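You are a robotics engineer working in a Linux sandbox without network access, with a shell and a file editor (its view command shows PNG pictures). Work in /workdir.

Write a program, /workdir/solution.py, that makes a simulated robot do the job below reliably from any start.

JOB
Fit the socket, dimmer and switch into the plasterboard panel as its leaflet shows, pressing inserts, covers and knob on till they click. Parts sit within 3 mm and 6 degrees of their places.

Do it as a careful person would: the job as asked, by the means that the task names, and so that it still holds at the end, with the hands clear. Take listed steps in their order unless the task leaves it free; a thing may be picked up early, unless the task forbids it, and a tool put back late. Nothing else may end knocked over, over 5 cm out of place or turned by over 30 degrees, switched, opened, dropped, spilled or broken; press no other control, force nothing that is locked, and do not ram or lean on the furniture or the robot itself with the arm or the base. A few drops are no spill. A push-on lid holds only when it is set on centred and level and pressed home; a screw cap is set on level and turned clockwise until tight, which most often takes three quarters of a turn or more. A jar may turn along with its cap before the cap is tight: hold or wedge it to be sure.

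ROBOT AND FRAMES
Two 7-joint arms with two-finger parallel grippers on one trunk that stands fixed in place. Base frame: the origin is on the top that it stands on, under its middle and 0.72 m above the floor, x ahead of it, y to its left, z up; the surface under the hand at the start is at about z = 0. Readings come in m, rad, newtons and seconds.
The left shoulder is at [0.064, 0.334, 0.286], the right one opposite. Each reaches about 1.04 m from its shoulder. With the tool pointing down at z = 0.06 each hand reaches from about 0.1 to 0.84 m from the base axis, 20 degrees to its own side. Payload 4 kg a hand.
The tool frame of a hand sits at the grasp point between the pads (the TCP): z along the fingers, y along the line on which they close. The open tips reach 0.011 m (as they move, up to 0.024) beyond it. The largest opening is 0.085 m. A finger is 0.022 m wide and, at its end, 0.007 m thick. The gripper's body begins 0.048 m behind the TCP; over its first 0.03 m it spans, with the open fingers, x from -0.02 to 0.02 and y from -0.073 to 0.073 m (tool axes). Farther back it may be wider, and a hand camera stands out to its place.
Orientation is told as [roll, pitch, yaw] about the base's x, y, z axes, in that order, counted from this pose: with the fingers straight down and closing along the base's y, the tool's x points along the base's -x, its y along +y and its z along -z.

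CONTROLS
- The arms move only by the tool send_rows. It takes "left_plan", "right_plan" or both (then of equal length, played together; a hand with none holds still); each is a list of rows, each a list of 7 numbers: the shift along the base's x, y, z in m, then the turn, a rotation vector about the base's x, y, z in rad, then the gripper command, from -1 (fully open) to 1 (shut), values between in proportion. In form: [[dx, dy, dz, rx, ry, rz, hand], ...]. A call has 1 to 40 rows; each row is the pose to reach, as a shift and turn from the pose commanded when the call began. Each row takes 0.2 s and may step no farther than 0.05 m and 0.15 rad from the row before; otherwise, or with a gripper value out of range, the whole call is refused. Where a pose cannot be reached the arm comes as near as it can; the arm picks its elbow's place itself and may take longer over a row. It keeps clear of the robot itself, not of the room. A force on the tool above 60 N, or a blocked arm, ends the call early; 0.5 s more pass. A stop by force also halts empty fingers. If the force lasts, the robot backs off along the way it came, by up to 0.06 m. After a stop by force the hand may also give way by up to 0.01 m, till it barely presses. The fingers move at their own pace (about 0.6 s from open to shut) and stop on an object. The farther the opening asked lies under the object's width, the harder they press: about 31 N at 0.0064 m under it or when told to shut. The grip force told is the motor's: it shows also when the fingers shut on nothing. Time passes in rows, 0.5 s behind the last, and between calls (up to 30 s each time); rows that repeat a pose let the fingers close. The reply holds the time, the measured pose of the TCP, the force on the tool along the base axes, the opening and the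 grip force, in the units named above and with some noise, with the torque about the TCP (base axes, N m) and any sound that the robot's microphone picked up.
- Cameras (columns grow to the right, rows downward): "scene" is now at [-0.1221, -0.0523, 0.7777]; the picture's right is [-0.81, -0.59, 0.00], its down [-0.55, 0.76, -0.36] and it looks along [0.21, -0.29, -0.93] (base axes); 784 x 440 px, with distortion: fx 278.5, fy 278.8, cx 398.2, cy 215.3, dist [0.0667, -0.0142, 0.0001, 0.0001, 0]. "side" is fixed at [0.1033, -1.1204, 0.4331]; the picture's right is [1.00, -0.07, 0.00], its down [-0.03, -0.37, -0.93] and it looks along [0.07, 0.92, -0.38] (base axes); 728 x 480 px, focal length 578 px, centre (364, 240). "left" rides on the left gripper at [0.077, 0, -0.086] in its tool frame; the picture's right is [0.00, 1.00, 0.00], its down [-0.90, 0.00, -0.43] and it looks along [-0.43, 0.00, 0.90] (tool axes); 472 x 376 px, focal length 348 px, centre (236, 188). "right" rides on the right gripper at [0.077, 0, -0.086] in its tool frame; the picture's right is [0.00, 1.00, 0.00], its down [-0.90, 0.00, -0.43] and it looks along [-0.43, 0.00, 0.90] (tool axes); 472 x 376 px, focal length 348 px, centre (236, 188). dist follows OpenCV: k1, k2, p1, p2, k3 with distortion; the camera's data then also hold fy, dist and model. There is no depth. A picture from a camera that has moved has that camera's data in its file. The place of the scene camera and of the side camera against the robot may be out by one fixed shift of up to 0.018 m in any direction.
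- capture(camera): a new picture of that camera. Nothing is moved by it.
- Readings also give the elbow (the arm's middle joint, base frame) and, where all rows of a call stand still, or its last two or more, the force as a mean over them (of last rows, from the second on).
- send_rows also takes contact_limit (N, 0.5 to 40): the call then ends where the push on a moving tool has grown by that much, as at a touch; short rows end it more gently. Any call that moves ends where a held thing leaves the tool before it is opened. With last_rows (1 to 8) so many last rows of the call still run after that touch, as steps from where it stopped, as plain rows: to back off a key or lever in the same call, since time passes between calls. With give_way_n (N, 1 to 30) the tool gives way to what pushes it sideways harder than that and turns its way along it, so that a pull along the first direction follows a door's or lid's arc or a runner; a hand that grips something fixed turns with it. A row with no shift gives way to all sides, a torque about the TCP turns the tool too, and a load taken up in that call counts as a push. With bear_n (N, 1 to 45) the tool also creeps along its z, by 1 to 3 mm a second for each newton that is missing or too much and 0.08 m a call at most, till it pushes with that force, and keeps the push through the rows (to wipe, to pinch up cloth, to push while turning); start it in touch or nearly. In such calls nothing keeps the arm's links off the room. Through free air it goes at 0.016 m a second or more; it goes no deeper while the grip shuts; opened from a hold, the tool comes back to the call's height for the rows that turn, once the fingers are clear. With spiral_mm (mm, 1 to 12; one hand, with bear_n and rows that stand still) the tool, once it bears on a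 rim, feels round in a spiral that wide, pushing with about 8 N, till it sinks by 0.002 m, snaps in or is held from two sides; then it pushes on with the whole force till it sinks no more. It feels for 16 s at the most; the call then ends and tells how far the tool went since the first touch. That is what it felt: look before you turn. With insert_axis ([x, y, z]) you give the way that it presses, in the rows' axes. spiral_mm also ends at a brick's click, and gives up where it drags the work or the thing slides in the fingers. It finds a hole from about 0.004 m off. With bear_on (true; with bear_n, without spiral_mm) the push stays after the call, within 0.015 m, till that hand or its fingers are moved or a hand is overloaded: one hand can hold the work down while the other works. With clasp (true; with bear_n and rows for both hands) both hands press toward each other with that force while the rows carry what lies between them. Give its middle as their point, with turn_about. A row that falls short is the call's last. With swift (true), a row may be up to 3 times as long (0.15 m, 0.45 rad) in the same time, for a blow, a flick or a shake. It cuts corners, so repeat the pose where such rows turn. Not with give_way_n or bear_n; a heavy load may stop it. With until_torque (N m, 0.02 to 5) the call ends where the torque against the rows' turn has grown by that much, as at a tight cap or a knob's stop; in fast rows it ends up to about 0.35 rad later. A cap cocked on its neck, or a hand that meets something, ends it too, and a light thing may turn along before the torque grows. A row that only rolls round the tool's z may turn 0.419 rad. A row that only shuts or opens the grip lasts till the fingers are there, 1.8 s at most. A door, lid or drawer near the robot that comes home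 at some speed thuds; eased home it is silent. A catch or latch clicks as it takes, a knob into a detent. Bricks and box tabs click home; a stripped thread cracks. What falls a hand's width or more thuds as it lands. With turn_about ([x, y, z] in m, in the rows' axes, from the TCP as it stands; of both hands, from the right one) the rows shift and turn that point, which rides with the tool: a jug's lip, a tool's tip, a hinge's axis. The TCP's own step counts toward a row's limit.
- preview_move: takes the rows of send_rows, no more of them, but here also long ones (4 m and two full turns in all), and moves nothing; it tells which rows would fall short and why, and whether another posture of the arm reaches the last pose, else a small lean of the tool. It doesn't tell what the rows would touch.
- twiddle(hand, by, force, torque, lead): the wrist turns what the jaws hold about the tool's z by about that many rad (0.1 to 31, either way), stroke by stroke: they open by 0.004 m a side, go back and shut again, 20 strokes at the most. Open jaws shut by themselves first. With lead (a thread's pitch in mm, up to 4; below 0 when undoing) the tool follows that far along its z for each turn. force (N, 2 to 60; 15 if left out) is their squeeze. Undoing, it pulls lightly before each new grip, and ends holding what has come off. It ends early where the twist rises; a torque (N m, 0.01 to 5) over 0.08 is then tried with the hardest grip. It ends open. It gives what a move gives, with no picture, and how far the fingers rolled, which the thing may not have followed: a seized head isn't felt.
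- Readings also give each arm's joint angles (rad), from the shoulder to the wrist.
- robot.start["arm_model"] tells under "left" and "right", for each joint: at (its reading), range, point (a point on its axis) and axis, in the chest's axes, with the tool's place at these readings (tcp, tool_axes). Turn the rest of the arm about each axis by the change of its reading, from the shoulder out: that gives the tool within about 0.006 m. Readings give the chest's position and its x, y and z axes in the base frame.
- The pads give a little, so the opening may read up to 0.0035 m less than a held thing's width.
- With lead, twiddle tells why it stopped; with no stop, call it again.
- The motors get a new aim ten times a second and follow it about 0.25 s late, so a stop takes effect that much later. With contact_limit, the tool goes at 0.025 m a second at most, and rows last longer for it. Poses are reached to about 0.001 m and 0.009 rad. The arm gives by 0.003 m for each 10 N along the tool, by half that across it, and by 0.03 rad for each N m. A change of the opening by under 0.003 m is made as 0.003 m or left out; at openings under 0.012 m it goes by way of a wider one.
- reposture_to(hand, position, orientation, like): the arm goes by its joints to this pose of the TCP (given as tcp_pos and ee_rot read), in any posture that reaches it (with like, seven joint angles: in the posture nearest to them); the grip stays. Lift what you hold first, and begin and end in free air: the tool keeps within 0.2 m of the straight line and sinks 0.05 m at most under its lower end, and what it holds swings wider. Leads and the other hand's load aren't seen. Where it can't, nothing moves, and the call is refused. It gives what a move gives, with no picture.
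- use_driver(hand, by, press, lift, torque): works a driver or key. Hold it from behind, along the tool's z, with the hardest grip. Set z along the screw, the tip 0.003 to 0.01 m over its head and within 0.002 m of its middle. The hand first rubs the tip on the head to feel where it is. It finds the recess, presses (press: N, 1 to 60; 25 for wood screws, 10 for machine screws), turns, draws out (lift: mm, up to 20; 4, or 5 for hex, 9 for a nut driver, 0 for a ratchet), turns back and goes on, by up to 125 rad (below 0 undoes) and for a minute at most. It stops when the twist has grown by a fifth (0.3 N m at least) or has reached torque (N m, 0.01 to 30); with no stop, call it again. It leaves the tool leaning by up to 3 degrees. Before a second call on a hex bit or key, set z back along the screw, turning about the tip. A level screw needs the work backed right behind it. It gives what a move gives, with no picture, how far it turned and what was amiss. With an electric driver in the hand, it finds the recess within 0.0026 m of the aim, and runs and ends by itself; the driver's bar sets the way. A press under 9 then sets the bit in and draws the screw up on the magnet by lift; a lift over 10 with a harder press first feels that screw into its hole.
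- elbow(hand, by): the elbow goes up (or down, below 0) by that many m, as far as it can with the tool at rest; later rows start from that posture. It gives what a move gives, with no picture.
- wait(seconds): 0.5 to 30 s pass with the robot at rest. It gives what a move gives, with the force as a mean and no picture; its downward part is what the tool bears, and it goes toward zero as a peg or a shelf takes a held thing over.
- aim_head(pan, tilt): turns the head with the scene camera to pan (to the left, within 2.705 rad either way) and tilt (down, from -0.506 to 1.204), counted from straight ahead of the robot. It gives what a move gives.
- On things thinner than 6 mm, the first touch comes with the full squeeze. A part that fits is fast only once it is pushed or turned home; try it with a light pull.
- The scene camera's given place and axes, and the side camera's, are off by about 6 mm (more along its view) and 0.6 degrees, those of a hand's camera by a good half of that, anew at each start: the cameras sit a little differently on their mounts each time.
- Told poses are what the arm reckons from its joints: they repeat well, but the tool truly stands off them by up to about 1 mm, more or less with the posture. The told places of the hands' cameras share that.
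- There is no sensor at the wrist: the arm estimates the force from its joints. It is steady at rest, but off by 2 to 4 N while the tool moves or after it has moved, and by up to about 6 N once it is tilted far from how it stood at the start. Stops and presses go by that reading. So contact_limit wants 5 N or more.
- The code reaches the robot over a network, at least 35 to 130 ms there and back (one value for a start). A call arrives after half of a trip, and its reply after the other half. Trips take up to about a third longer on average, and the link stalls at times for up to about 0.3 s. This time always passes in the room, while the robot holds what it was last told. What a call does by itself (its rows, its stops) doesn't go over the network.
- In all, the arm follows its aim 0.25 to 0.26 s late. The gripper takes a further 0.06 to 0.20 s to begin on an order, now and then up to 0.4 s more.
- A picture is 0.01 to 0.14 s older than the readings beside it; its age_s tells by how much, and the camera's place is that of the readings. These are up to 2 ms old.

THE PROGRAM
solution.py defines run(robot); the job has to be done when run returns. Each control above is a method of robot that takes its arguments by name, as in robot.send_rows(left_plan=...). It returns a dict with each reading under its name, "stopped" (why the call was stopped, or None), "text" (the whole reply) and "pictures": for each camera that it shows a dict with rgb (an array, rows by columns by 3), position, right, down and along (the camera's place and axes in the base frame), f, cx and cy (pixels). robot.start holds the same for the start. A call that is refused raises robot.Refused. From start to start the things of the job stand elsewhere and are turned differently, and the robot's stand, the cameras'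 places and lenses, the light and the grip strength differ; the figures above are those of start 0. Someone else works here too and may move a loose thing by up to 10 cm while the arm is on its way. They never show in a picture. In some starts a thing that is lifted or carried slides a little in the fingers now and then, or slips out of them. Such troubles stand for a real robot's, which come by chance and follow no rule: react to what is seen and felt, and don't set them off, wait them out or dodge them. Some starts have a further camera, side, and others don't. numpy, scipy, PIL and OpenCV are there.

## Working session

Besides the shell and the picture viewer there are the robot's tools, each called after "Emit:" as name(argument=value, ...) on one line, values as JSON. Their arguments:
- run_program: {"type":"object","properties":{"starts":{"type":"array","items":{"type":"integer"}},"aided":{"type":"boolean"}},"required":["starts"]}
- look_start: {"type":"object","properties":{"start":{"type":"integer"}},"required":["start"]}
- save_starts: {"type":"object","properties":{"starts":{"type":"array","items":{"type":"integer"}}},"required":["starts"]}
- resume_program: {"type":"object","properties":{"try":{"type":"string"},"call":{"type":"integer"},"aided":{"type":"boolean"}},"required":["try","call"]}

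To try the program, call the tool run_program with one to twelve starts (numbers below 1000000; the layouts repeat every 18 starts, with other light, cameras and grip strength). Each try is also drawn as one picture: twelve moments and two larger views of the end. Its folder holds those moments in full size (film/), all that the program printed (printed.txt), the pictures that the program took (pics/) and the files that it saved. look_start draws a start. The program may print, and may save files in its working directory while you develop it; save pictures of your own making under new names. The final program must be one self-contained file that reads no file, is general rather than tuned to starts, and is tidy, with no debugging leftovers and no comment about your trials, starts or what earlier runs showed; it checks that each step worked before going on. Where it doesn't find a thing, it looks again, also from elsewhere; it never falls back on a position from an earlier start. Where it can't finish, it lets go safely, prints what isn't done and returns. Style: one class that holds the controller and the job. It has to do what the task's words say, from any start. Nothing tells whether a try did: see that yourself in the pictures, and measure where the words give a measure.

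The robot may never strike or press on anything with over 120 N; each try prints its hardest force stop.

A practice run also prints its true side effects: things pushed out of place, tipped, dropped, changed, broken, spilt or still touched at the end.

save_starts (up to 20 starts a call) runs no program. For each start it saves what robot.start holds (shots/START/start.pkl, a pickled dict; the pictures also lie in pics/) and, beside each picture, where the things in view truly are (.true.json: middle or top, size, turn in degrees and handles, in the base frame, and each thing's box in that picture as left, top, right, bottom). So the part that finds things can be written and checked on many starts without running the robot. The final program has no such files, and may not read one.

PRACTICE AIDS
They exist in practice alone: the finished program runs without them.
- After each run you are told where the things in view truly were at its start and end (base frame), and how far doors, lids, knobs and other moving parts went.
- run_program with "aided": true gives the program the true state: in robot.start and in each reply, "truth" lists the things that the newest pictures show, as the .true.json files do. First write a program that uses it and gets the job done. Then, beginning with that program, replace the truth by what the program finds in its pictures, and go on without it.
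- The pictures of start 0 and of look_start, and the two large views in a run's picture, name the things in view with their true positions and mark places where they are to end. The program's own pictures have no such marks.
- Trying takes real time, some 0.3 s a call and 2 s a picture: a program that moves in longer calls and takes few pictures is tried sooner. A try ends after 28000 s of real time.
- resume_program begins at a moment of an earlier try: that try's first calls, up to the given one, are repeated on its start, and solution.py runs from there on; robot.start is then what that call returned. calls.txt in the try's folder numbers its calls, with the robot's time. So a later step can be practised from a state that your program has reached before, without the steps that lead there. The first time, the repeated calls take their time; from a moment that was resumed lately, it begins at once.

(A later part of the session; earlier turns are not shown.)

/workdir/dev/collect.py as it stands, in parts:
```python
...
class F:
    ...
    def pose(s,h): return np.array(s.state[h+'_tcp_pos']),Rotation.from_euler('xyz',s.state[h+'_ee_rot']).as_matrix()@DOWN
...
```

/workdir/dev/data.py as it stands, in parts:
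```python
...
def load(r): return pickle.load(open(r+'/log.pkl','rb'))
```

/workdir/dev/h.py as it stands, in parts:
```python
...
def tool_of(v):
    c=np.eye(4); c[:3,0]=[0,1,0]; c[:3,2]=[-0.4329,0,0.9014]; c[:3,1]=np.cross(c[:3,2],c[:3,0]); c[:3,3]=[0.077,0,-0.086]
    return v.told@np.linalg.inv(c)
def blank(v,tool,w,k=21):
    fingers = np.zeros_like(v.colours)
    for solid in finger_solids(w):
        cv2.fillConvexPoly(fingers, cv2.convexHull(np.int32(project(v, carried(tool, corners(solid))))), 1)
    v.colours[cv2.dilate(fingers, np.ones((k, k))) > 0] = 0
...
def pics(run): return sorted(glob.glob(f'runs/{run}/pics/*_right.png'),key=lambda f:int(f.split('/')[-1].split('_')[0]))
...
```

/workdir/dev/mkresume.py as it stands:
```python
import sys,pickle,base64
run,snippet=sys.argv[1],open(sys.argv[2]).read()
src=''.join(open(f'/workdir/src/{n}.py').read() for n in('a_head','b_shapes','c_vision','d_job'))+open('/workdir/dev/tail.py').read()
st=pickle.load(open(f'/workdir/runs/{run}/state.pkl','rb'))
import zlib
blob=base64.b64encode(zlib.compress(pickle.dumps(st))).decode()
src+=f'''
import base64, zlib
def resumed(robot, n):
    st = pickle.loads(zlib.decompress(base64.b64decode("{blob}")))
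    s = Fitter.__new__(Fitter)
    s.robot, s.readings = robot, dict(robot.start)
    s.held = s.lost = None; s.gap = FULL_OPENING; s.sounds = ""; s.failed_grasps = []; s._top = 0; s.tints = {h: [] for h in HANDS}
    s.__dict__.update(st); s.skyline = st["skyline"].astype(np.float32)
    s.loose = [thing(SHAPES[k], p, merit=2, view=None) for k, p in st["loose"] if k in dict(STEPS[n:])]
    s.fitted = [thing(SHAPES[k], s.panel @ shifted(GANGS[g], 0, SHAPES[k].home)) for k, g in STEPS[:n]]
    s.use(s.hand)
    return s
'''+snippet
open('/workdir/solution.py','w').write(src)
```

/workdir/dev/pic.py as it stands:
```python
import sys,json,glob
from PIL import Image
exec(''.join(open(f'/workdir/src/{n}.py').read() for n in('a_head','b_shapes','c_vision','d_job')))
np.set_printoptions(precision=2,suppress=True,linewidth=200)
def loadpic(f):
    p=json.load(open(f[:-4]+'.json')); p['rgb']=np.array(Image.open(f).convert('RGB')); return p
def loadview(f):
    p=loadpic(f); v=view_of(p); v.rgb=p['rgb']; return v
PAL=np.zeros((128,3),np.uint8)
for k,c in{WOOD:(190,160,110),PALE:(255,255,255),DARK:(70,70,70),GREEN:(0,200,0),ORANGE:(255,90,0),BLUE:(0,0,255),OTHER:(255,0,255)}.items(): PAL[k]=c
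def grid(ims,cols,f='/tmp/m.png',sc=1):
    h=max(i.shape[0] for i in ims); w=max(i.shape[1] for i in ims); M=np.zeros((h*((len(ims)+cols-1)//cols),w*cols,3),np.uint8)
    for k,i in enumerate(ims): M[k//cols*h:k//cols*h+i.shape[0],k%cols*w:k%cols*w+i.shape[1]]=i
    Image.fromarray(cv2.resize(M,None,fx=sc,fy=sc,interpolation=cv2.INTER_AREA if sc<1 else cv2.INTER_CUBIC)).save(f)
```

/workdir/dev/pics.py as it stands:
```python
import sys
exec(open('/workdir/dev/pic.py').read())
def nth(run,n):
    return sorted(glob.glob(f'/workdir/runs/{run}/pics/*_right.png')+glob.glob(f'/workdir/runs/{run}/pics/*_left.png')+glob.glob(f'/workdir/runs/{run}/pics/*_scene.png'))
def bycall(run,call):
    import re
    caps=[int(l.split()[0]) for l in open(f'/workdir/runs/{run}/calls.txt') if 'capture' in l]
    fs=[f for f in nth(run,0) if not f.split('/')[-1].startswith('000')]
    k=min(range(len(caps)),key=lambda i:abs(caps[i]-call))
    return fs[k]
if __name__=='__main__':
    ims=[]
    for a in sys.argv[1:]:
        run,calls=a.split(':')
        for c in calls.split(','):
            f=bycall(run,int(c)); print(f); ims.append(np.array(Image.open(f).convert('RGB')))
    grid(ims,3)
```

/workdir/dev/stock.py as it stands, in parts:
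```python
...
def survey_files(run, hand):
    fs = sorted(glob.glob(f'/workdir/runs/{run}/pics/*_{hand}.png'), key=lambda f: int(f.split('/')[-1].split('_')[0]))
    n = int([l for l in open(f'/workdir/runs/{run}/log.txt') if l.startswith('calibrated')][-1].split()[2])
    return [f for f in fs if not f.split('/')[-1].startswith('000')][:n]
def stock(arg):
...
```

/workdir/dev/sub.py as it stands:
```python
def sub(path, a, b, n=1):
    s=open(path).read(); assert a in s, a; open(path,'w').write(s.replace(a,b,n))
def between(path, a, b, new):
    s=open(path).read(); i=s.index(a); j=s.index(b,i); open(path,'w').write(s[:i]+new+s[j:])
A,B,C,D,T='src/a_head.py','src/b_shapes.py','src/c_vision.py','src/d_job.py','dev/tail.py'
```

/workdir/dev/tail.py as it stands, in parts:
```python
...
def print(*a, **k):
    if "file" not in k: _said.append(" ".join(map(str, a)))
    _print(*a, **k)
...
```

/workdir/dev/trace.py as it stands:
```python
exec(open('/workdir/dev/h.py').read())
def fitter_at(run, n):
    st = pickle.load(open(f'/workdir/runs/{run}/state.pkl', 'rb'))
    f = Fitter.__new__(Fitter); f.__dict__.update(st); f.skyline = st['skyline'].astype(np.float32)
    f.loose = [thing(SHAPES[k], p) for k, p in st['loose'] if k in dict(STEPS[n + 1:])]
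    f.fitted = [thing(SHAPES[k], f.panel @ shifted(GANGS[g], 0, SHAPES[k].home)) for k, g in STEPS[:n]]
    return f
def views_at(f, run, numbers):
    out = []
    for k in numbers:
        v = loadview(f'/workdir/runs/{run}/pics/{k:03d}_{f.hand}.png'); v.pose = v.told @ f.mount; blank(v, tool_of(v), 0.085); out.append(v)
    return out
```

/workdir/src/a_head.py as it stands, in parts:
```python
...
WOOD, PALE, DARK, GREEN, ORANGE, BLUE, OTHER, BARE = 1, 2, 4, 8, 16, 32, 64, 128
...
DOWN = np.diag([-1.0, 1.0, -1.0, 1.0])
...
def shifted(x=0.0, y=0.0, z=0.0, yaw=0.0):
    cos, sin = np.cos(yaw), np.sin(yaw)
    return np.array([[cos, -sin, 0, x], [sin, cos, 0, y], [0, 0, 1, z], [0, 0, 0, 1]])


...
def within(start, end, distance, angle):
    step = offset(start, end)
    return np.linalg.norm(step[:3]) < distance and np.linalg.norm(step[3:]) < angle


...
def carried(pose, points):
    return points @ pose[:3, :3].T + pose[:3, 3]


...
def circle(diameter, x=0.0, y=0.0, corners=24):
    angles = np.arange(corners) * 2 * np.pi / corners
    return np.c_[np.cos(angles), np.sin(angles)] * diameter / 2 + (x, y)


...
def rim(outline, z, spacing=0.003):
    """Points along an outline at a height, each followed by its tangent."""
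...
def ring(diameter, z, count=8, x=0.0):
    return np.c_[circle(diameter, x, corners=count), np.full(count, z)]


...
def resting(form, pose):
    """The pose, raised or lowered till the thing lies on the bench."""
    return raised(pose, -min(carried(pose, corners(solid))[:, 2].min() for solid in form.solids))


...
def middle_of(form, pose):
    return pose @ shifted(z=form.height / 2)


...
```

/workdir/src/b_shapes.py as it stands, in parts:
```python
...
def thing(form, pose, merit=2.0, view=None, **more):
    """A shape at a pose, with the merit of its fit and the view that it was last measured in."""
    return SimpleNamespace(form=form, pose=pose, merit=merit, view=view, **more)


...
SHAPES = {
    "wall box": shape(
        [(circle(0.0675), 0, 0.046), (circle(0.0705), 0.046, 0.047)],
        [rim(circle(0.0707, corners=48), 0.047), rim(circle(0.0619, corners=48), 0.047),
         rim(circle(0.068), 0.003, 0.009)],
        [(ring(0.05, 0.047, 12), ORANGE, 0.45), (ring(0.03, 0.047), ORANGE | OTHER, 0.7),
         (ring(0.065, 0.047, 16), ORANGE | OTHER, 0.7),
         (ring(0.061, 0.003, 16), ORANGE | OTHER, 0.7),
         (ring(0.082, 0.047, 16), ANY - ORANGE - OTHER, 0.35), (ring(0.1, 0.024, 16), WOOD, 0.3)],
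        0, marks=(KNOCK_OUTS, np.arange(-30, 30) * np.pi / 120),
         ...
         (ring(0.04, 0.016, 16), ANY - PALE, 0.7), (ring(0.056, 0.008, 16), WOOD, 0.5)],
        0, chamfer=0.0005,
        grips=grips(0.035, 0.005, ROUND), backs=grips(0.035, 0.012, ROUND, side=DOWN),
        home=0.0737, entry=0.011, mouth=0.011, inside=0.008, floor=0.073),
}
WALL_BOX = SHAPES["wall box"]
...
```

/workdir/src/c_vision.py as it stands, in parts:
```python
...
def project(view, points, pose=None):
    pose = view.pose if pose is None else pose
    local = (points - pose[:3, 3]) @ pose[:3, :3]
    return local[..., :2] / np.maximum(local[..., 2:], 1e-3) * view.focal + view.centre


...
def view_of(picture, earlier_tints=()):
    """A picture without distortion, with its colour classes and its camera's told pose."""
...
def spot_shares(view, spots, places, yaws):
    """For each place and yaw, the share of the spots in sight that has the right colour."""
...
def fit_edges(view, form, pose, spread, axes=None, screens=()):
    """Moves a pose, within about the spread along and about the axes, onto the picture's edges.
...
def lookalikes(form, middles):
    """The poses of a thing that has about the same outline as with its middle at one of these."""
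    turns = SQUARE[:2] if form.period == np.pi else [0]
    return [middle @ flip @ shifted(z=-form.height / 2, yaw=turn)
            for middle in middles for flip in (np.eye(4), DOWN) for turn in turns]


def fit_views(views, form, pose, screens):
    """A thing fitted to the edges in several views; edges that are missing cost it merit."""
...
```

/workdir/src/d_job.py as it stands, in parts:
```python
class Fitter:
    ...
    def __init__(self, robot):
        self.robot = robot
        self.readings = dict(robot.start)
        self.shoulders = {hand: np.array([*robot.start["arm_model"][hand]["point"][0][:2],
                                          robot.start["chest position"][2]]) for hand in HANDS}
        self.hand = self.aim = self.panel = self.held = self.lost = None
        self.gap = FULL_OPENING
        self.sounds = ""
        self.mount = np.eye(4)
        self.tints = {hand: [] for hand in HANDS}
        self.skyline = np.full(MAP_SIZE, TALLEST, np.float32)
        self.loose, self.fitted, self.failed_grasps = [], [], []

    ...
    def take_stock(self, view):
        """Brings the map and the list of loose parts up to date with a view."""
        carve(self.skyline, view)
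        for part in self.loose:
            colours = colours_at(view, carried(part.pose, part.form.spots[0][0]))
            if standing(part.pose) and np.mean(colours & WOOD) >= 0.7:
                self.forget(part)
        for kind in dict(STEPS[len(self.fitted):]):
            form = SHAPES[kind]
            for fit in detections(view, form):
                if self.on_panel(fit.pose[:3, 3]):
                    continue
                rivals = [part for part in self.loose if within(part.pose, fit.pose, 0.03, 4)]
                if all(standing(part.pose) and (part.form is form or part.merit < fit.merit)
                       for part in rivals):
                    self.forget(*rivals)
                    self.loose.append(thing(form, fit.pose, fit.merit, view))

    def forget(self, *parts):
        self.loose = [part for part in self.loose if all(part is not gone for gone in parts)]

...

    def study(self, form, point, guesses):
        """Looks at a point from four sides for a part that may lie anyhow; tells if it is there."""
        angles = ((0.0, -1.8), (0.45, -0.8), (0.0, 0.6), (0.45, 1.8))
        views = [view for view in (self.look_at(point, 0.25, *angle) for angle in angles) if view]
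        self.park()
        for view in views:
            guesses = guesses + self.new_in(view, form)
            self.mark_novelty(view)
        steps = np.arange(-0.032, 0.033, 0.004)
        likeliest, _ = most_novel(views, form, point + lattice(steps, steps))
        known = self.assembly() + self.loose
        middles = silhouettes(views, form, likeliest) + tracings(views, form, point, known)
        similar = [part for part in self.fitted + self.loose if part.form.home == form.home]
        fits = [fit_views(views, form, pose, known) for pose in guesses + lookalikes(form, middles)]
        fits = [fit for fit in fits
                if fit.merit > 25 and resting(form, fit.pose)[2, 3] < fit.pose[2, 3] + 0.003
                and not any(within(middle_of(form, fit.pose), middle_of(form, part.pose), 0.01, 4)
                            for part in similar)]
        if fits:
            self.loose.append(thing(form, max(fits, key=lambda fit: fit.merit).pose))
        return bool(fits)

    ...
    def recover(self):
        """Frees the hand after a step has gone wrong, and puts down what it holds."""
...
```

```bash
cd /workdir; for s in 117 118; do echo "-- $s"; sed -n "/== start ('knob'/,\$p" runs/047_start$s/log.txt | grep -v "travel\|unwind" | head -48 | sed 's/the force on.*much//' | cut -c1-190; done; grep -h "DROP\|SEARCH" runs/047_start12*/log.txt | cut -c1-200
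```

```text
-- 117
== start ('knob', 1)
  plan knob [ 371.2 -651.2   -0. ] -0.0 cost 0.37 turn -90 lean -0.14 final
  plan knob [ 370.9 -651.3    0.1] -0.0 cost 0.07 turn -90 lean -0.14 final
  measure True [-0.2 -1.2 -0. ] [ 0.  0. -0.] sup 0.98
  measure True [-0.   0.5 -0.1] [0. 0. 0.] sup 0.96
  DROP knob [ 265.5 -283.6  104.5] -78.5 off [ 5.2  3.8 30.8]
  RECOVER #666 pic 135  w 0.0851 [ 268.6 -282.9  134.5] -168.5 sup 0.96 ['knob: dropped on purpose']
  SEARCH knob [ 268.1 -283.1   74. ] #670-683 [] merits [(0, 2.8), (0, 2.8), (0, 2.8), (0, 2.7)]
  SEARCH knob [ 381.1 -199.2    8. ] #686-699 [] merits [(0, 3.1), (0, 3.1), (0, 3.1), (0, 3.1)]
  SEARCH knob [ 375.9 -200.2    8. ] #702-716 [] merits [(0, 3.1), (0, 3.0), (0, 3.0), (0, 3.0)]
  SEARCH knob [ 381.1 -196.2    8. ] #719-733 [] merits [(0, 3.1), (0, 3.1), (0, 3.1), (0, 3.1)]
  SEARCH knob [ 379.6 -198.2    8. ] #736-750 [] merits [(0, 3.1), (0, 3.1), (0, 3.0), (0, 3.0)]
  SEARCH knob [53.7 63.2  8. ] #754-768 [] merits [(0, 3.0), (0, 2.9), (0, 2.8), (-68, 0.7)]
  SEARCH knob [ 259.9 -209.2   74. ] #774-787 [] merits [(0, 2.8), (0, 2.8), (0, 2.7), (0, 2.7)]
  SEARCH knob [ 380.9 -198.1    8. ] #790-804 [] merits [(0, 3.1), (0, 3.1), (0, 3.1), (0, 3.1)]
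  SEARCH knob [ 259.9 -280.2   74. ] #804-817 [] merits [(0, 2.9), (0, 2.9), (0, 2.8), (0, 2.8)]
  SEARCH knob [ 379.6 -198.3    8. ] #820-834 [] merits [(6, 3.0), (0, 3.1), (0, 3.1), (0, 3.1)]
  SEARCH knob [ 260.  -351.2   74. ] #834-847 [('[ 249.4 -350.2   78.7] 0.8', 'tilt 1.48')] merits [(58, 1.5), (0, 3.0), (0, 2.9), (0, 2.9)]
  plan knob [ 249.4 -350.2   78.7] 0.8 cost 1.70 turn 158 lean 1.38 ('RELAY', '[401.  -86.1  17.5] 90.8')
  measure True [ 1.   1.1 -1.7] [-0.  0. -1.] sup 0.62
  plan knob [ 250.4 -349.1   77. ] 0.7 cost 5.74 turn 158 lean 1.38 ('RELAY', '[401.  -86.1  17.5] 90.7')
  measure False [0. 0. 0.] [0. 0. 0.] sup 0.52
  RECOVER #853 pic 190  w 0.0532 [ 260.2 -357.7  114.9] 178.8 sup 0.52 ['knob: it was not between the fingers']
  SEARCH knob [ 250.4 -349.1   74. ] #857-870 [('[ 381.  -199.     2.1] 0.1', 'tilt 0.08')] merits [(70, 0.1), (70, 0.1), (0, 2.9), (0, 2.8)]
  plan knob [ 381.  -199.     2.1] 0.1 cost 0.21 turn -158 lean -0.14 final
  measure False [0. 0. 0.] [0. 0. 0.] sup 0.53
  SEARCH knob [ 381. -199.    8.] #877-891 [] merits [(0, 3.1), (0, 3.1), (0, 3.1), (0, 3.0)]
  SEARCH knob [ 375.9 -192.2    8. ] #894-907 [] merits [(0, 3.1), (0, 3.1), (0, 3.1), (0, 3.0)]
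  SEARCH knob [ 381.1 -196.2    8. ] #910-924 [] merits [(0, 3.1), (0, 3.1), (0, 3.1), (0, 3.1)]
  SEARCH knob [ 380.  -197.6    8. ] #927-941 [] merits [(0, 3.1), (0, 3.1), (0, 3.1), (0, 3.1)]
  SEARCH knob [53.7 63.2  8. ] #945-961 [] merits [(0, 2.7), (0, 2.6), (0, 2.6), (-8, 2.4)]
  SEARCH knob [ 259.9 -209.2   74. ] #967-980 [] merits [(0, 2.8), (0, 2.8), (0, 2.8), (0, 2.8)]
  SEARCH knob [ 379.4 -198.3    8. ] #983-997 [] merits [(0, 3.1), (0, 3.1), (0, 3.1), (0, 3.1)]
  SEARCH knob [ 259.9 -280.2   74. ] #997-1010 [] merits [(0, 3.0), (0, 2.9), (0, 2.9), (0, 2.8)]
  SEARCH knob [ 379.9 -200.2    8. ] #1013-1027 [] merits [(0, 3.1), (0, 3.1), (0, 3.1), (0, 3.1)]
  SEARCH knob [ 260.  -351.2   74. ] #1027-1040 [] merits [(25, 0.1), (0, 3.0), (0, 2.9), (0, 2.9)]
  SEARCH knob [ 380.  -191.2    8. ] #1043-1057 [] merits [(0, 3.1), (0, 3.1), (0, 3.1), (0, 3.1)]
  SEARCH knob [80.1 -1.3  8. ] #1069-1084 [] merits [(0, 2.9), (0, 2.8), (0, 2.8), (0, 2.8)]
  SEARCH knob [ 379.9 -200.2    8. ] #1099-1112 [] merits [(0, 3.1), (0, 3.1), (0, 3.1), (0, 3.0)]
  SEARCH knob [ 297.  -166.1   74. ] #1112-1126 [('[ 381.1 -198.3    4.7] -0.1', 'tilt 0.11')] merits [(49, 0.1), (14, 1.6), (0, 2.8), (0, 2.8)]
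  plan knob [ 381.1 -198.3    4.7] -0.1 cost 0.22 turn 180 lean -0.14 final
  measure True [ 4.5 -0.8 -0. ] [ 1.  8. -0.] sup 0.58
  plan knob [ 385.7 -199.1    4.7] -0.1 cost -0.08 turn 180 lean -0.14 final
  measure True [1.  0.1 0.7] [-0. 12. -0.] sup 0.67
  measure True [0.3 0.4 0.9] [ 7. 24. -0.] sup 0.83
  held  [ 0.9 -0.  -0.2] [-3.  8. -0.] sup 0.43 top 0.13
  held  [ 1.1  0.2 -0. ] [-9. 22.  0.] sup 0.93 top 0.13
  held SLID [-0.4 -0.4 -1.4] [-20.  44.   0.] sup 0.90 top 0.13
-- 118
== start ('knob', 1)
  plan knob [ 365.6 -533.2    0.1] 0.0 cost 0.21 turn 158 lean -0.14 final
  plan knob [ 366.  -534.4   -0.1] -0.0 cost -0.09 turn 158 lean -0.14 final
  measure True [-0.3 -0.1 -0.2] [-0. -0.  0.] sup 0.96
  measure True [-0.2  0.  -0.2] [-0. -0.  0.] sup 0.92
  DROP knob [ 297.8 -275.2  104. ] 42.5 off [ 29.9 -23.   30.3]
  RECOVER #537 pic 106  w 0.0847 [ 300.9 -274.3  134.2] -159.9 sup 0.92 ['knob: dropped on purpose']
  SEARCH knob [ 301.4 -274.1   74. ] #541-554 [] merits [(18, 2.5), (5, 2.5), (1, 2.5), (0, 2.8)]
  SEARCH knob [ 361.5 -285.5    8. ] #557-570 [] merits [(21, 0.1), (21, 0.1), (21, 0.1), (0, 3.1)]
  SEARCH knob [ 360.3 -288.1    8. ] #573-587 [] merits [(13, 0.3), (0, 3.0), (0, 3.0), (0, 2.8)]
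  SEARCH knob [ 361.7 -286.2    8. ] #590-603 [] merits [(17, 0.1), (17, 0.1), (4, 3.0), (0, 3.1)]
  SEARCH knob [ 362.3 -285.5    8. ] #606-620 [] merits [(2, 3.0), (0, 3.0), (0, 2.8), (0, 2.8)]
  SEARCH knob [54.1 63.4  8. ] #624-640 [] merits [(0, 2.7), (0, 2.6), (0, 2.4), (-56, 2.3)]
  SEARCH knob [ 357.5 -284.1    8. ] #646-659 [] merits [(12, 2.7), (2, 2.7), (0, 3.1), (0, 3.1)]
  SEARCH knob [ 260.3 -209.1   74. ] #659-673 [] merits [(0, 2.9), (0, 2.8), (0, 2.8), (0, 2.8)]
  SEARCH knob [ 364.3 -289.1    8. ] #676-690 [('[ 360.5 -285.3    4.1] -0.0', 'tilt 0.08')] merits [(33, 0.1), (17, 0.1), (4, 3.0), (2, 3.0)]
  plan knob [ 360.5 -285.3    4.1] -0.0 cost 0.22 turn 180 lean -0.14 final
  measure True [ 2.2  0.  -0. ] [-5.  0.  0.] sup 0.98
  plan knob [ 362.6 -285.3    4.1] -0.0 cost -0.08 turn 180 lean -0.14 final
  measure True [ 1.  -0.2 -0.3] [-13. -26.   0.] sup 0.96
  measure True [ 1.6 -0.3  0.5] [-14. -32.   0.] sup 0.96
  held  [ 0.2 -0.3 -0.6] [  9. -22.  -0.] sup 0.86 top 0.13
  drift 11 [ 0.3 -0.1  0.1] [ 0.  0. -0.] sup 0.82 n 368
   #711 t=1519 {'contact_limit': 7} z=117.7 tip=92.9 F [2.8, 0.4, 1.3] w 0.0339  
  WIGGLE sank 0.1 [1.1, -1.0, 8.0]
   #713 t=1526 {'contact_limit': 7} z=117.6 tip=92.8 F [1.4, 1.4, 0.1] w 0.0339  
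   SHORT [-4.  -2.2  1.1] [-11.   6.   0.] [0.26, 0.28, 0.14, 0.12, -0.17, 0.0] [-0.449, 0.398, -0.901, 2.339, 0.436, 0.764, -0.391] F [0.3, 1.9, 6.8] since the first touch: [0.0041, 0.0022,
   #715 t=1544 {'contact_limit': 7} z=116.2 tip=91.4 F [0.3, 0.1, 1.2] w 0.0339  
  lower_in False [ 3.   0.4 12.4] [ 3. -0.  4.]
  held  [-1.4 -0.5  0.8] [ 2. -5. -0.] sup 0.86 top 0.13
  drift 11 [ 0.1 -0.   0.1] [ 0.  0. -0.] sup 0.86 n 394
   #721 t=1551 {'contact_limit': 7} z=116.3 tip=91.5 F [-0.1, 1.3, 1.6] w 0.0339  
  WIGGLE sank 0.0 [-1.1, 1.1, 7.3]
   #723 t=1557 {'contact_limit': 7} z=116.1 tip=91.2 F [0.7, 1.3, 1.4] w 0.0339  
   #725 t=1575 {'contact_limit': 7} z=115.7 tip=90.8 F [1.4, 2.3, -1.1] w 0.0339  
  lower_in False [ 1.2 -0.4 12.8] [ 1.  8. -3.]
  held  [ 0.1 -0.1  0.5] [-5. 11.  0.] sup 0.90 top 0.13
  drift 11 [ 0.3 -0.1  0.1] [-0.  0.  0.] sup 0.84 n 379
   #732 t=1583 {'contact_limit': 7} z=115.9 tip=91.2 F [0.7, 1.6, -0.1] w 0.0339  
  WIGGLE sank 0.0 [0.0, 1.3, 7.3]
   #734 t=1590 {'contact_limit': 7} z=115.9 tip=91.2 F [-0.4, 1.5, 1.5] w 0.0339  
   #736 t=1608 {'contact_limit': 7} z=115.5 tip=90.8 F [0.6, 0.1, 1.4] w 0.0339  
  lower_in False [ 0.9 -0.8 13. ] [-4. -4. -6.]
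  RECOVER #737 pic 156 held w 0.0339 [ 265.4 -278.8  125.2] -157.9 sup 0.84 ['knob: it did not go in']
  SEARCH knob [ 357.3 -285.8    8. ] #747-760 [('[ 362.7 -285.7    4.6] -0.0', 'tilt 0.07')] merits [(29, 0.1), (12, 0.1), (0, 3.1), (0, 3.0)]
  plan knob [ 362.7 -285.7    4.6] -0.0 cost 0.23 turn 180 lean -0.14 final
  measure True [ 2.2 -0.3  0.6] [-3. 12.  1.] sup 0.94
  plan knob [ 364.8 -286.1    5.1] -0.0 cost -0.08 turn 180 lean -0.14 final
  SEARCH wall box [ 304.6 -392.3   79.5] #88-102 [] merits [(-56, 2.2), (-150, 0.9), (-187, 2.7), (-267, 1.8)]
  SEARCH wall box [ 211.6 -406.8   79.5] #115-128 [] merits [(-40, 2.8), (-48, 2.8), (-52, 2.8), (-214, 0.3)]
  SEARCH wall box [ 260.7 -209.3   89.5] #131-145 [] merits [(-132, 0.1), (-523, 0.1), (-526, 2.5), (-563, 1.7)]
  SEARCH wall box [ 260.6 -280.3   89.5] #148-162 [] merits [(-330, 3.0), (-372, 2.3), (-472, 2.5), (-496, 2.5)]
  SEARCH wall box [ 260.5 -351.3   89.5] #165-178 [] merits [(-389, 3.0), (-440, 3.0), (-503, 2.4), (-543, 2.4)]
  SEARCH wall box [ 236.5 -399.3   79.5] #181-196 [('[ 236.  -289.8   37.7] -1.3', 'tilt 1.47')] merits [(44, 1.5), (-265, 2.8), (-283, 2.7), (-305, 1.9)]
  SEARCH wall box [ 236.  -289.8   89.5] #200-213 [] merits [(272, 0.1), (0, 3.0), (0, 3.0), (0, 2.9)]
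  SEARCH wall box [ 143.9 -103.6   23.4] #216-229 [('[ 143.7 -103.8    0.1] 127.9', 'tilt 0.00')] merits [(523, 0.0), (519, 0.0), (519, 0.0), (511, 0.0)]
  DROP socket cover [ 229.1 -188.    91.7] 104.4 off [21.3 31.6 32.7]
  SEARCH socket cover [ 232.9 -186.4   73. ] #442-456 [] merits [(16, 0.2), (16, 0.2), (16, 0.2), (16, 0.2)]
  SEARCH socket cover [ 224.9 -154.4   63. ] #459-473 [('[ 228.8 -176.9   66.7] -156.8', 'tilt 0.25')] merits [(88, 0.2), (88, 0.2), (88, 0.2), (84, 0.2)]
  DROP dimmer cover [ 264.2 -235.7  105.2] 91.7 off [44.6 -3.5 46.2]
  SEARCH dimmer cover [ 267.6 -235.7   73. ] #547-560 [('[ 266.9 -230.1   73.3] 89.7', 'tilt 0.11')] merits [(150, 0.1), (150, 0.1), (146, 0.1), (146, 0.1)]
  DROP switch rocker [ 277.  -355.2   91.2] 81.8 off [ -3.9 -16.4  32.2]
  SEARCH switch rocker [ 280.  -355.6   73. ] #618-631 [('[ 294.2 -361.6   69.6] -88.8', 'tilt 0.08')] merits [(354, 0.1), (354, 0.1), (354, 0.1), (350, 0.1)]
  DROP knob [ 273.3 -272.4  104.7] 16.9 off [12.7  8.  31. ]
  SEARCH knob [ 276.  -269.7   74. ] #693-706 [('[ 309.9 -267.5   63.4] 93.6', 'tilt 0.42')] merits [(207, 0.4), (203, 0.4), (203, 0.4), (200, 0.4)]
  SEARCH wall box [271.8 -63.9  23.5] #44-58 [('[174.7 -34.3  -0.1] -12.0', 'tilt 0.00'), ('[271.4 -63.8  -0.5] -3.0', 'tilt 0.00')] merits [(556, 0.0), (556, 0.0), (552, 0.0), (552, 0.0)]
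  DROP socket cover [ 281.7 -184.3   90.5] -5.1 off [20.8 24.8 31.5]
  SEARCH socket cover [ 281.4 -184.5   73. ] #310-324 [('[ 283.4 -182.6   66.6] -4.1', 'tilt 0.29')] merits [(296, 0.3), (292, 0.3), (292, 0.3), (292, 0.3)]
  DROP dimmer cover [ 269.6 -276.8  104.9] -14.7 off [ 8.8  3.2 45.9]
  SEARCH dimmer cover [ 271.8 -277.5   73. ] #395-408 [('[ 267.2 -277.9   72.2] -17.2', 'tilt 0.17')] merits [(260, 0.2), (258, 0.2), (254, 0.2), (254, 0.2)]
  DROP switch rocker [ 227.9 -389.9   90.8] 87.9 off [-38.9  32.9  31.8]
  SEARCH switch rocker [ 227.4 -396.7   73. ] #475-488 [('[ 231.  -401.9   63.3] 77.0', 'tilt 0.23')] merits [(420, 0.2), (420, 0.2), (420, 0.2), (420, 0.2)]
  DROP knob [ 295.  -255.8  104.7] 54.4 off [41.3 -7.  31. ]
  SEARCH knob [ 297.1 -254.8   74. ] #561-574 [('[ 396.2 -256.2    0. ] 0.1', 'tilt 0.08')] merits [(188, 0.1), (188, 0.1), (184, 0.1), (184, 0.1)]
```

```bash
cd /workdir; cat > /tmp/a.py <<'EOF'
exec(open('/workdir/dev/trace.py').read())
exec(open('/workdir/dev/pics.py').read().split("if __name__")[0].split("\n",2)[2])
ims=[]
for run,calls,p in (('047_start118',(560,563,566,569),(.362,-.2855,.008)),('047_start117',(689,692,695,698),(.381,-.199,.008))):
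    f=fitter_at(run,10)
    nums=[int(bycall(run,c).split('/')[-1][:-10]) for c in calls]; print(nums)
    for v in views_at(f,run,nums):
        c=np.int32(project(v,np.array(p))); r=40
        ims.append(cv2.resize(v.rgb[c[1]-r:c[1]+r,c[0]-r:c[0]+r],None,fx=4,fy=4,interpolation=cv2.INTER_CUBIC))
grid(ims,4)
EOF
python /tmp/a.py; grep -n "loose\|== \|RECOVER\|inspect" runs/047_start120/log.txt | head -24 | cut -c1-330
```

```text
[1300, 1304, 1307, 1310]
14:loose [('wall box', 431.0, -83.0), ('frame', 407.0, -264.0), ('wall box', 309.0, -41.0), ('socket cover', 145.0, 73.0), ('switch rocker', 414.0, 38.0), ('dimmer cover', 134.0, -617.0), ('socket insert', 431.0, -489.0), ('dimmer insert', 143.0, -495.0), ('switch insert', 302.0, -520.0), ('knob', 312.0, -651.0)]
15:== start ('wall box', 0)
28:  inspect [-0.5  0.2 -0.3] [ -2.   0. -52.] sup 1.00 n 144
29:== ('wall box', 0) None t=127 #60
30:== start ('wall box', 1)
43:  inspect [ 0.1 -0.4 -0.3] [ 2.  1. 26.] sup 1.00 n 144
44:== ('wall box', 1) None t=162 #85
45:== start ('wall box', 2)
123:  inspect [ 0.1 -1.  -0.4] [  1.  -0. 340.] sup 1.00 n 144
127:  inspect [ 0.1 -0.9 -0.4] [  1.  -1. -26.] sup 1.00 n 144
128:== ('wall box', 2) None t=722 #262
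129:== start ('socket insert', 0)
143:  inspect [-0.5 -0.   0.2] [ 1.  7. -8.] sup 0.85 n 146
144:== ('socket insert', 0) None t=759 #289
145:== start ('dimmer insert', 1)
163:  inspect [-0.4  0.3 -0.4] [  7.  -3. -20.] sup 0.97 n 154
164:  RECOVER #321 pic 83  w 0.0851 [ 266.8 -279.8  130.5] 179.4 sup 0.97 ['dimmer insert: it is not home']
180:  inspect [-0.7  0.4 -0.9] [ 6.  4. 15.] sup 0.99 n 158
181:== ('dimmer insert', 1) None t=845 #352
182:== start ('switch insert', 2)
195:  inspect [-0.6 -0.2 -0.5] [-0.  6. -8.] sup 1.00 n 201
196:== ('switch insert', 2) None t=879 #377
197:== start ('frame', 1)
216:  inspect [0.4 0.8 0.3] [-4.  1. -3.] sup 0.93 n 233Traceback (most recent call last):
  File "/tmp/a.py", line 9, in <module>
    ims.append(cv2.resize(v.rgb[c[1]-r:c[1]+r,c[0]-r:c[0]+r],None,fx=4,fy=4,interpolation=cv2.INTER_CUBIC))
               ~~~~~~~~~~^^^^^^^^^^^^^^^^^^^^^^^^^^^^^^^^^^^^^^^^^^^^^^^^^^^^^^^^^^^^^^^^^^^^^^^^^^^^^^^^^
cv2.error: OpenCV(4.12.0) /io/opencv/modules/imgproc/src/resize.cpp:4208: error: (-215:Assertion failed) !ssize.empty() in function 'resize'
```

View /tmp/m.png

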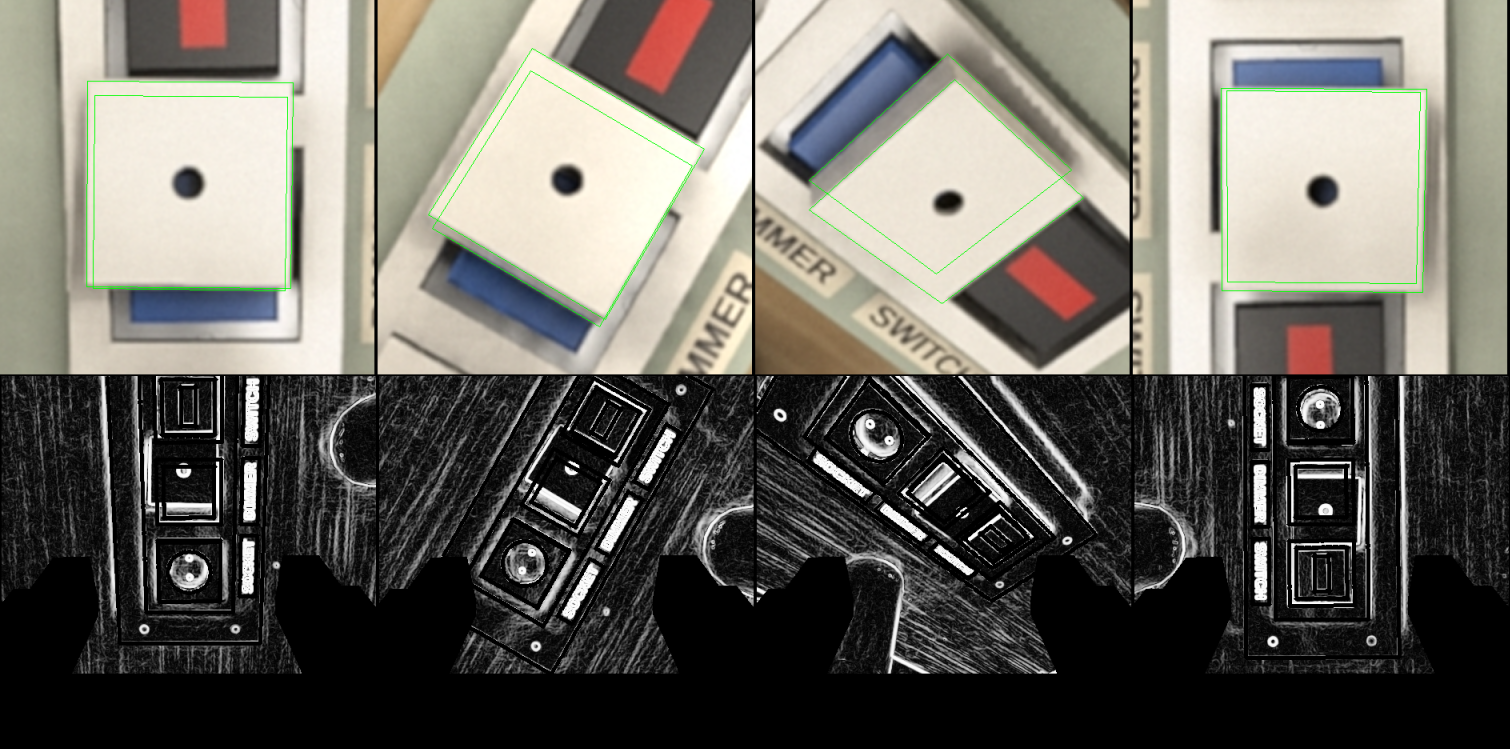

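```bash
cd /workdir; sed -i "s|+glob.glob(f'/workdir/runs/{run}/pics/\*_scene.png'))|+glob.glob(f'/workdir/runs/{run}/pics/*_scene.png'),key=lambda f:int(f.split('/')[-1].split('_')[0]))|" dev/pics.py; python /tmp/a.py
```

```text
[608, 611, 614, 617]
[743, 746, 749, 752]
```

View /tmp/m.png

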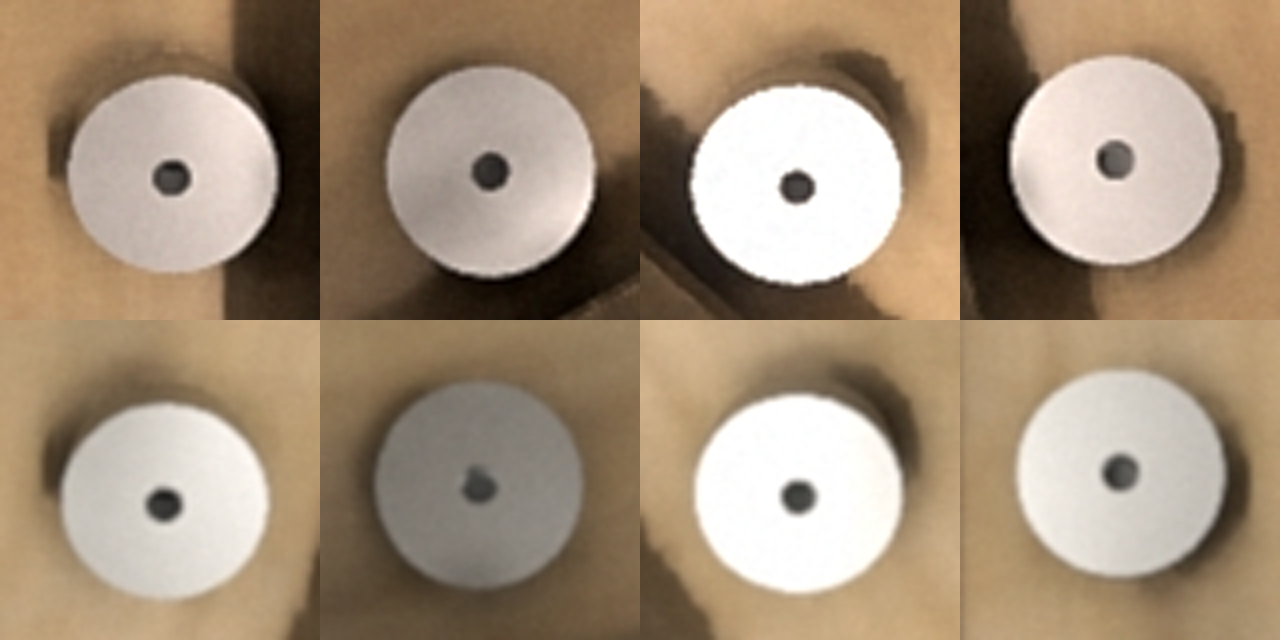

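```bash
cd /workdir; cat > /tmp/a.py <<'EOF'
exec(open('/workdir/dev/trace.py').read())
form=SHAPES['knob']
for run,nums,p in (('047_start118',[608, 611, 614, 617],(.362,-.2855,.016)),('047_start117',[743, 746, 749, 752],(.381,-.199,.016))):
    f=fitter_at(run,10); views=views_at(f,run,nums)
    for D in (0.034,0.035,0.0355,0.036,0.0365):
      for d in (0.006,0.0065):
        form.under=np.vstack([rim(circle(D,corners=48),0),rim(circle(d,corners=12),0)])
        q=fit_views(views,form,shifted(*p)@DOWN,[])
        res=[]
        for v in views:
            fit=fit_edges(v,form,q.pose,[1e-5]*6)
            miss=((fit.pixels-project(v,carried(q.pose,fit.points)))*fit.normals).sum(1); big=np.hypot(*fit.points[:,:2].T)>0.01
            res.append((miss[big&(fit.points[:,2]==0)].mean(),miss[~big].mean()))
        print(run,D,d,q.merit,q.pose[:3,3]*1000,np.arccos(q.pose[2,2]).round(2),np.mean(res,axis=0))
EOF
python /tmp/a.py
cat > /tmp/b.py <<'EOF'
exec(open('/workdir/dev/stock.py').read().split("if __name__")[0])
run='047_start120'; st=pickle.load(open(f'runs/{run}/state.pkl','rb')); ims=[]; T=[]
for fn in survey_files(run,'right'):
    p=loadpic(fn); v=view_of(p,T); T.append(v.tint); v.rgb=p['rgb']; blank(v,tool_of(v),0.085); v.pose=v.told@st['mount']
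    place=np.array([[.1437,-.1038,0]]); c=project(v,place[0]+(0,0,.03))
    if 20<c[0]<450 and 20<c[1]<350:
        print(fn,c,[round(spot_shares(v,s,place,np.zeros(1))[0],2) for s in WALL_BOX.spots],[s[2] for s in WALL_BOX.spots], getattr(fit_edges(v,WALL_BOX,shifted(*place[0]),(0.002, 0.002, 0.0003, 0.002, 0.002,1e-4)),'support',None))
        ims+=[v.rgb,PAL[v.colours&127]]
grid(ims,4,sc=0.8)
EOF
python /tmp/b.py
```

```text
047_start118 0.034 0.006 -52.0 [ 360.5  -286.4    24.02] 3.12 [0.11 0.12]
047_start118 0.034 0.0065 -48.0 [ 360.49 -286.4    23.95] 3.12 [0.08 0.03]
047_start118 0.035 0.006 200.0 [ 360.52 -285.95   19.09] 3.12 [0.03 0.16]
047_start118 0.035 0.0065 216.0 [ 360.53 -285.93   19.02] 3.12 [ 0.03 -0.01]
047_start118 0.0355 0.006 280.0 [ 360.54 -285.65   16.42] 3.12 [0.12 0.26]
047_start118 0.0355 0.0065 280.0 [ 360.54 -285.65   16.37] 3.12 [ 0.13 -0.09]
047_start118 0.036 0.006 276.0 [ 360.41 -285.56   14.03] 3.12 [0.02 0.27]
047_start118 0.036 0.0065 276.0 [ 360.45 -285.54   13.98] 3.12 [ 0.02 -0.08]
047_start118 0.0365 0.006 116.0 [ 360.46 -285.2    11.44] 3.1 [0.03 0.03]
047_start118 0.0365 0.0065 100.0 [ 360.51 -285.18   11.32] 3.1 [0.05 0.13]
047_start117 0.034 0.006 -208.0 [ 380.32 -199.     23.62] 3.13 [-0.06 -0.24]
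047_start117 0.034 0.0065 -188.0 [ 380.32 -198.96   23.51] 3.12 [-0.01 -0.31]
047_start117 0.035 0.006 272.0 [ 380.37 -198.31   18.6 ] 3.12 [ 0.08 -0.03]
047_start117 0.035 0.0065 272.0 [ 380.38 -198.29   18.53] 3.12 [ 0.09 -0.3 ]
047_start117 0.0355 0.006 280.0 [ 380.33 -198.12   16.1 ] 3.12 [ 0.1  -0.01]
047_start117 0.0355 0.0065 280.0 [ 380.33 -198.11   16.02] 3.12 [ 0.1  -0.36]
047_start117 0.036 0.006 236.0 [ 380.28 -197.85   13.6 ] 3.12 [0.06 0.06]
047_start117 0.036 0.0065 228.0 [ 380.29 -197.83   13.51] 3.11 [ 0.11 -0.17]
047_start117 0.0365 0.006 60.0 [ 380.28 -197.39   11.02] 3.11 [ 0.1  -0.09]
047_start117 0.0365 0.0065 52.0 [ 380.28 -197.35   10.9 ] 3.11 [ 0.15 -0.34]
/workdir/runs/047_start120/pics/015_right.png [301.   160.74] [np.float64(0.75), np.float64(1.0), np.float64(0.0), np.float64(0.69), np.float64(1.0), np.float64(1.0)] [0.45, 0.7, 0.7, 0.7, 0.35, 0.3] 0.9477124183006536
/workdir/runs/047_start120/pics/019_right.png [306.8  240.67] [np.float64(1.0), np.float64(1.0), np.float64(0.25), np.float64(0.56), np.float64(1.0), np.float64(1.0)] [0.45, 0.7, 0.7, 0.7, 0.35, 0.3] 0.9539473684210527
/workdir/runs/047_start120/pics/037_right.png [149.62 289.77] [np.float64(1.0), np.float64(1.0), np.float64(1.0), np.float64(0.62), np.float64(0.62), np.float64(0.33)] [0.45, 0.7, 0.7, 0.7, 0.35, 0.3] 0.8524590163934426
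/workdir/runs/047_start120/pics/041_right.png [425.38 338.24] [np.float64(0.0), np.float64(0.0), np.float64(0.0), np.float64(0.0), np.float64(0.0), np.float64(0.18)] [0.45, 0.7, 0.7, 0.7, 0.35, 0.3] None
```

View /tmp/m.png

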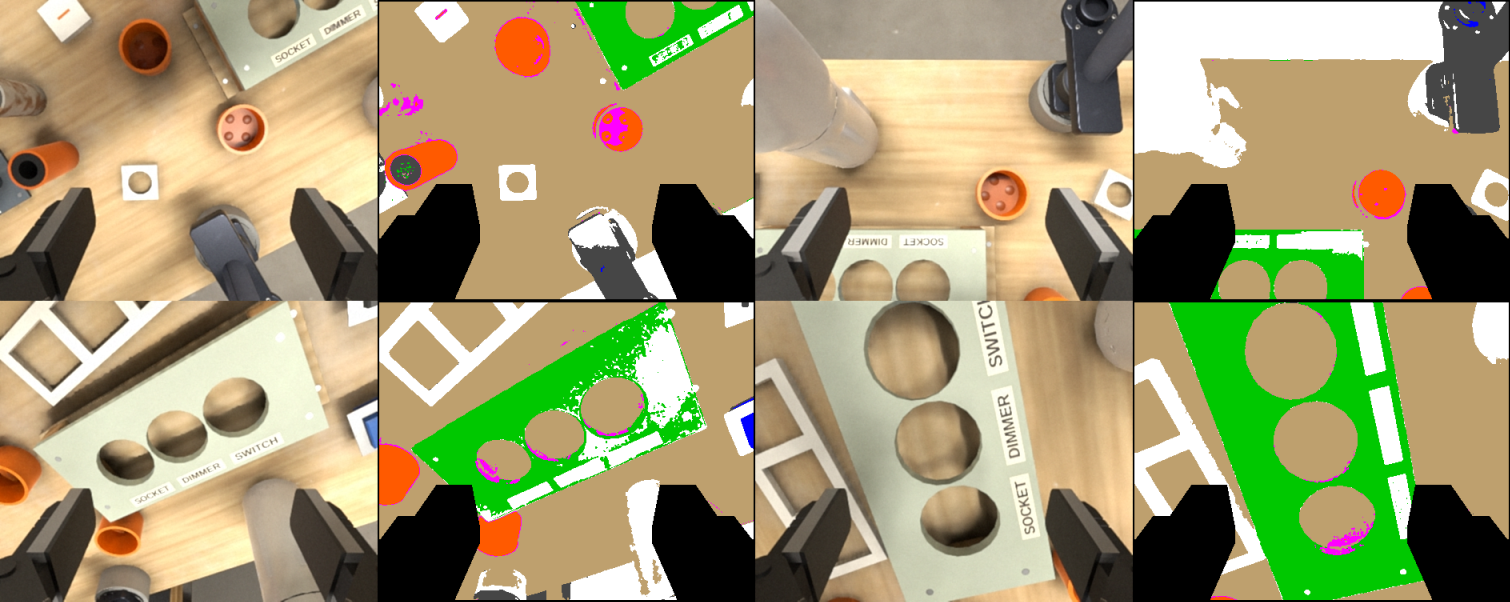

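```bash
cd /workdir; python - <<'EOF'
exec(open('dev/sub.py').read())
sub(B,'''         (ring(0.065, 0.047, 16), ORANGE | OTHER, 0.7),
         (ring(0.061, 0.003, 16), ORANGE | OTHER, 0.7),
''','''         (ring(0.058, 0.047, 16), ORANGE | OTHER, 0.7),
         (ring(0.061, 0.003, 16), ORANGE | OTHER, 0.5),
''')
sub(B,'''        0, chamfer=0.0005,
''','''        0, chamfer=0.0005,
        under=np.vstack([rim(circle(0.0355, corners=48), 0), rim(circle(0.0063, corners=12), 0)]),
''')
sub(D,'''        self.loose, self.fitted, self.failed_grasps = [], [], []''','''        self.loose, self.fitted, self.failed_grasps, self.phantoms = [], [], [], []''')
between(D,'''        similar = [part for part in self.fitted + self.loose''','''        if fits:
            self.loose.append(thing(form, max(''','''        fits = [fit_views(views, form, pose, known) for pose in guesses + lookalikes(form, middles)]
        fits = [fit for fit in fits if self.credible(fit)]
''')
sub(D,'''    def study(self, form, point, guesses):''','''    def credible(self, fit):
        """Whether a fit is above the bench, no known part, and better than false finds there."""
        form = fit.form
        twins = [part for part in self.fitted + self.loose if part.form.home == form.home
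                 and within(middle_of(form, fit.pose), middle_of(form, part.pose), 0.01, 4)]
        doubts = sum(within(fit.pose, pose, 0.008, 4) for pose in self.phantoms)
        return (fit.merit > 25 + 40 * doubts and not twins
                and resting(form, fit.pose)[2, 3] < fit.pose[2, 3] + 0.003)

    def study(self, form, point, guesses):''')
sub(D,'''            self.forget(part)
            self.lost = part.pose
            return False''','''            self.forget(part)
            self.phantoms.append(part.pose)
            self.lost = part.pose
            return False''')
sub('dev/mkresume.py','s._top = 0;','s._top = 0; s.phantoms = [];')
EOF
export OMP_NUM_THREADS=1 OPENBLAS_NUM_THREADS=1; time python dev/stock.py '[(1,1,1),(1.2,1.2,1.2)]' '047_start120' '046_start11[0-38]' '043_start100[056]' 043_start10[47]
cat > /tmp/snip.py <<'EOF'
def run(robot):
    s = resumed(robot, 10); s.loose = []
    s.lost = s.aim; s.recover()
    s.fit("knob", 1)
EOF
python dev/mkresume.py 047_start118 /tmp/snip.py; sed -n '535,539p' runs/047_start118/calls.txt | cut -c1-150
```

```text
gain (1, 1, 1) missed 0 false 0 hits 263 free 0.69
gain (1.2, 1.2, 1.2) missed 4 false 0 hits 252 free 0.63
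    047_start120 missed {'frame': 1, 'socket cover': 1, 'dimmer cover': 1} false {} (14, 0, 0.44)
    046_start110 missed {'socket cover': 1} false {} (20, 0, 0.59)
535 988.3 s preview_move
536 991.3 s send_rows
537 993.0 s send_rows
538 994.0 s send_rows
539 995.4 s send_rows
real	3m47.193s
user	6m30.358s
sys	0m38.164s
Traceback (most recent call last):
  File "/workdir/dev/mkresume.py", line 13, in <module>
    s.held = s.lost = None; s.gap = FULL_OPENING; s.sounds = ""; s.failed_grasps = []; s._top = 0; s.phantoms = []; s.tints = {h: [] for h in HANDS}
                                                                                                                               ^
NameError: name 'h' is not defined
```

Emit:
resume_program(try="047_start118", call=537)

```text
start 118: the program ran to its end; ended at 1897 s after 297 calls; force stops 0; side effects: none; picture: runs/048_start118/film.png
truly, at the start (base frame, m): wall box middle [0.122, -0.024, 0.024], turned -74.0 degrees; wall box middle [0.247, -0.057, 0.024], turned -79.0 degrees; wall box middle [0.405, -0.066, 0.024], turned -58.0 degrees; triple frame middle [0.406, -0.356, 0.006], turned -81.0 degrees; socket insert middle [0.458, -0.546, 0.02], turned -100.0 degrees; dimmer insert middle [0.144, -0.468, 0.028], turned -67.0 degrees; switch insert middle [0.246, -0.526, 0.02], turned -94.0 degrees; socket cover middle [0.224, 0.072, 0.007], turned -108.0 degrees; dimmer cover middle [0.32, -0.649, 0.007], turned -95.0 degrees; switch rocker middle [0.361, 0.033, 0.007], turned -75.0 degrees; dimmer knob middle [0.366, -0.534, 0.008], turned -121.0 degrees; panel leaflet middle [0.596, -0.15, 0.133], turned -85.0 degrees; worn stator middle [0.34, 0.155, 0.05], turned -90.0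 degrees; wing nut middle [0.43, 0.17, 0.012], turned -120.0 degrees; new stator middle [0.24, 0.16, 0.05], turned -90.0 degrees
truly, at the end (base frame, m): wall box middle [0.26, -0.351, 0.034], turned -90.0 degrees; wall box middle [0.26, -0.209, 0.034], turned -92.0 degrees; wall box middle [0.26, -0.28, 0.034], turned -91.0 degrees; triple frame middle [0.26, -0.28, 0.062], turned -90.0 degrees; socket insert middle [0.26, -0.209, 0.05], turned -90.0 degrees; dimmer insert middle [0.26, -0.28, 0.057], turned -89.0 degrees; switch insert middle [0.26, -0.351, 0.05], turned -90.0 degrees; socket cover middle [0.26, -0.209, 0.066], turned -90.0 degrees; dimmer cover middle [0.26, -0.28, 0.066], turned -90.0 degrees; switch rocker middle [0.26, -0.351, 0.066], turned -90.0 degrees; dimmer knob middle [0.36, -0.286, 0.008], turned -77.0 degrees; scrap tray middle [0.275, 0.545, 0.018], turned -90.0 degrees; outlet flange middle [0.405, 0.375, 0.027], turned -87.0 degrees; pump leaflet middle [0.649, 0.335, 0.133], turned -90.0 degrees; wing nut middle [0.43, 0.245, 0.012], turned -70.0 degrees
a part was not found
Not fitted: wall box, wall box, wall box, socket insert, dimmer insert, switch insert, frame, socket cover, dimmer cover, switch rocker, knob
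```

```bash
cd /workdir; sed -i 's/s.tints = {h: \[\] for h in HANDS}/s.tints = dict(left=[], right=[])/' dev/mkresume.py; python dev/mkresume.py 047_start118 /tmp/snip.py && tail -5 solution.py
```

```text
    return s
def run(robot):
    s = resumed(robot, 10); s.loose = []
    s.lost = s.aim; s.recover()
    s.fit("knob", 1)
```

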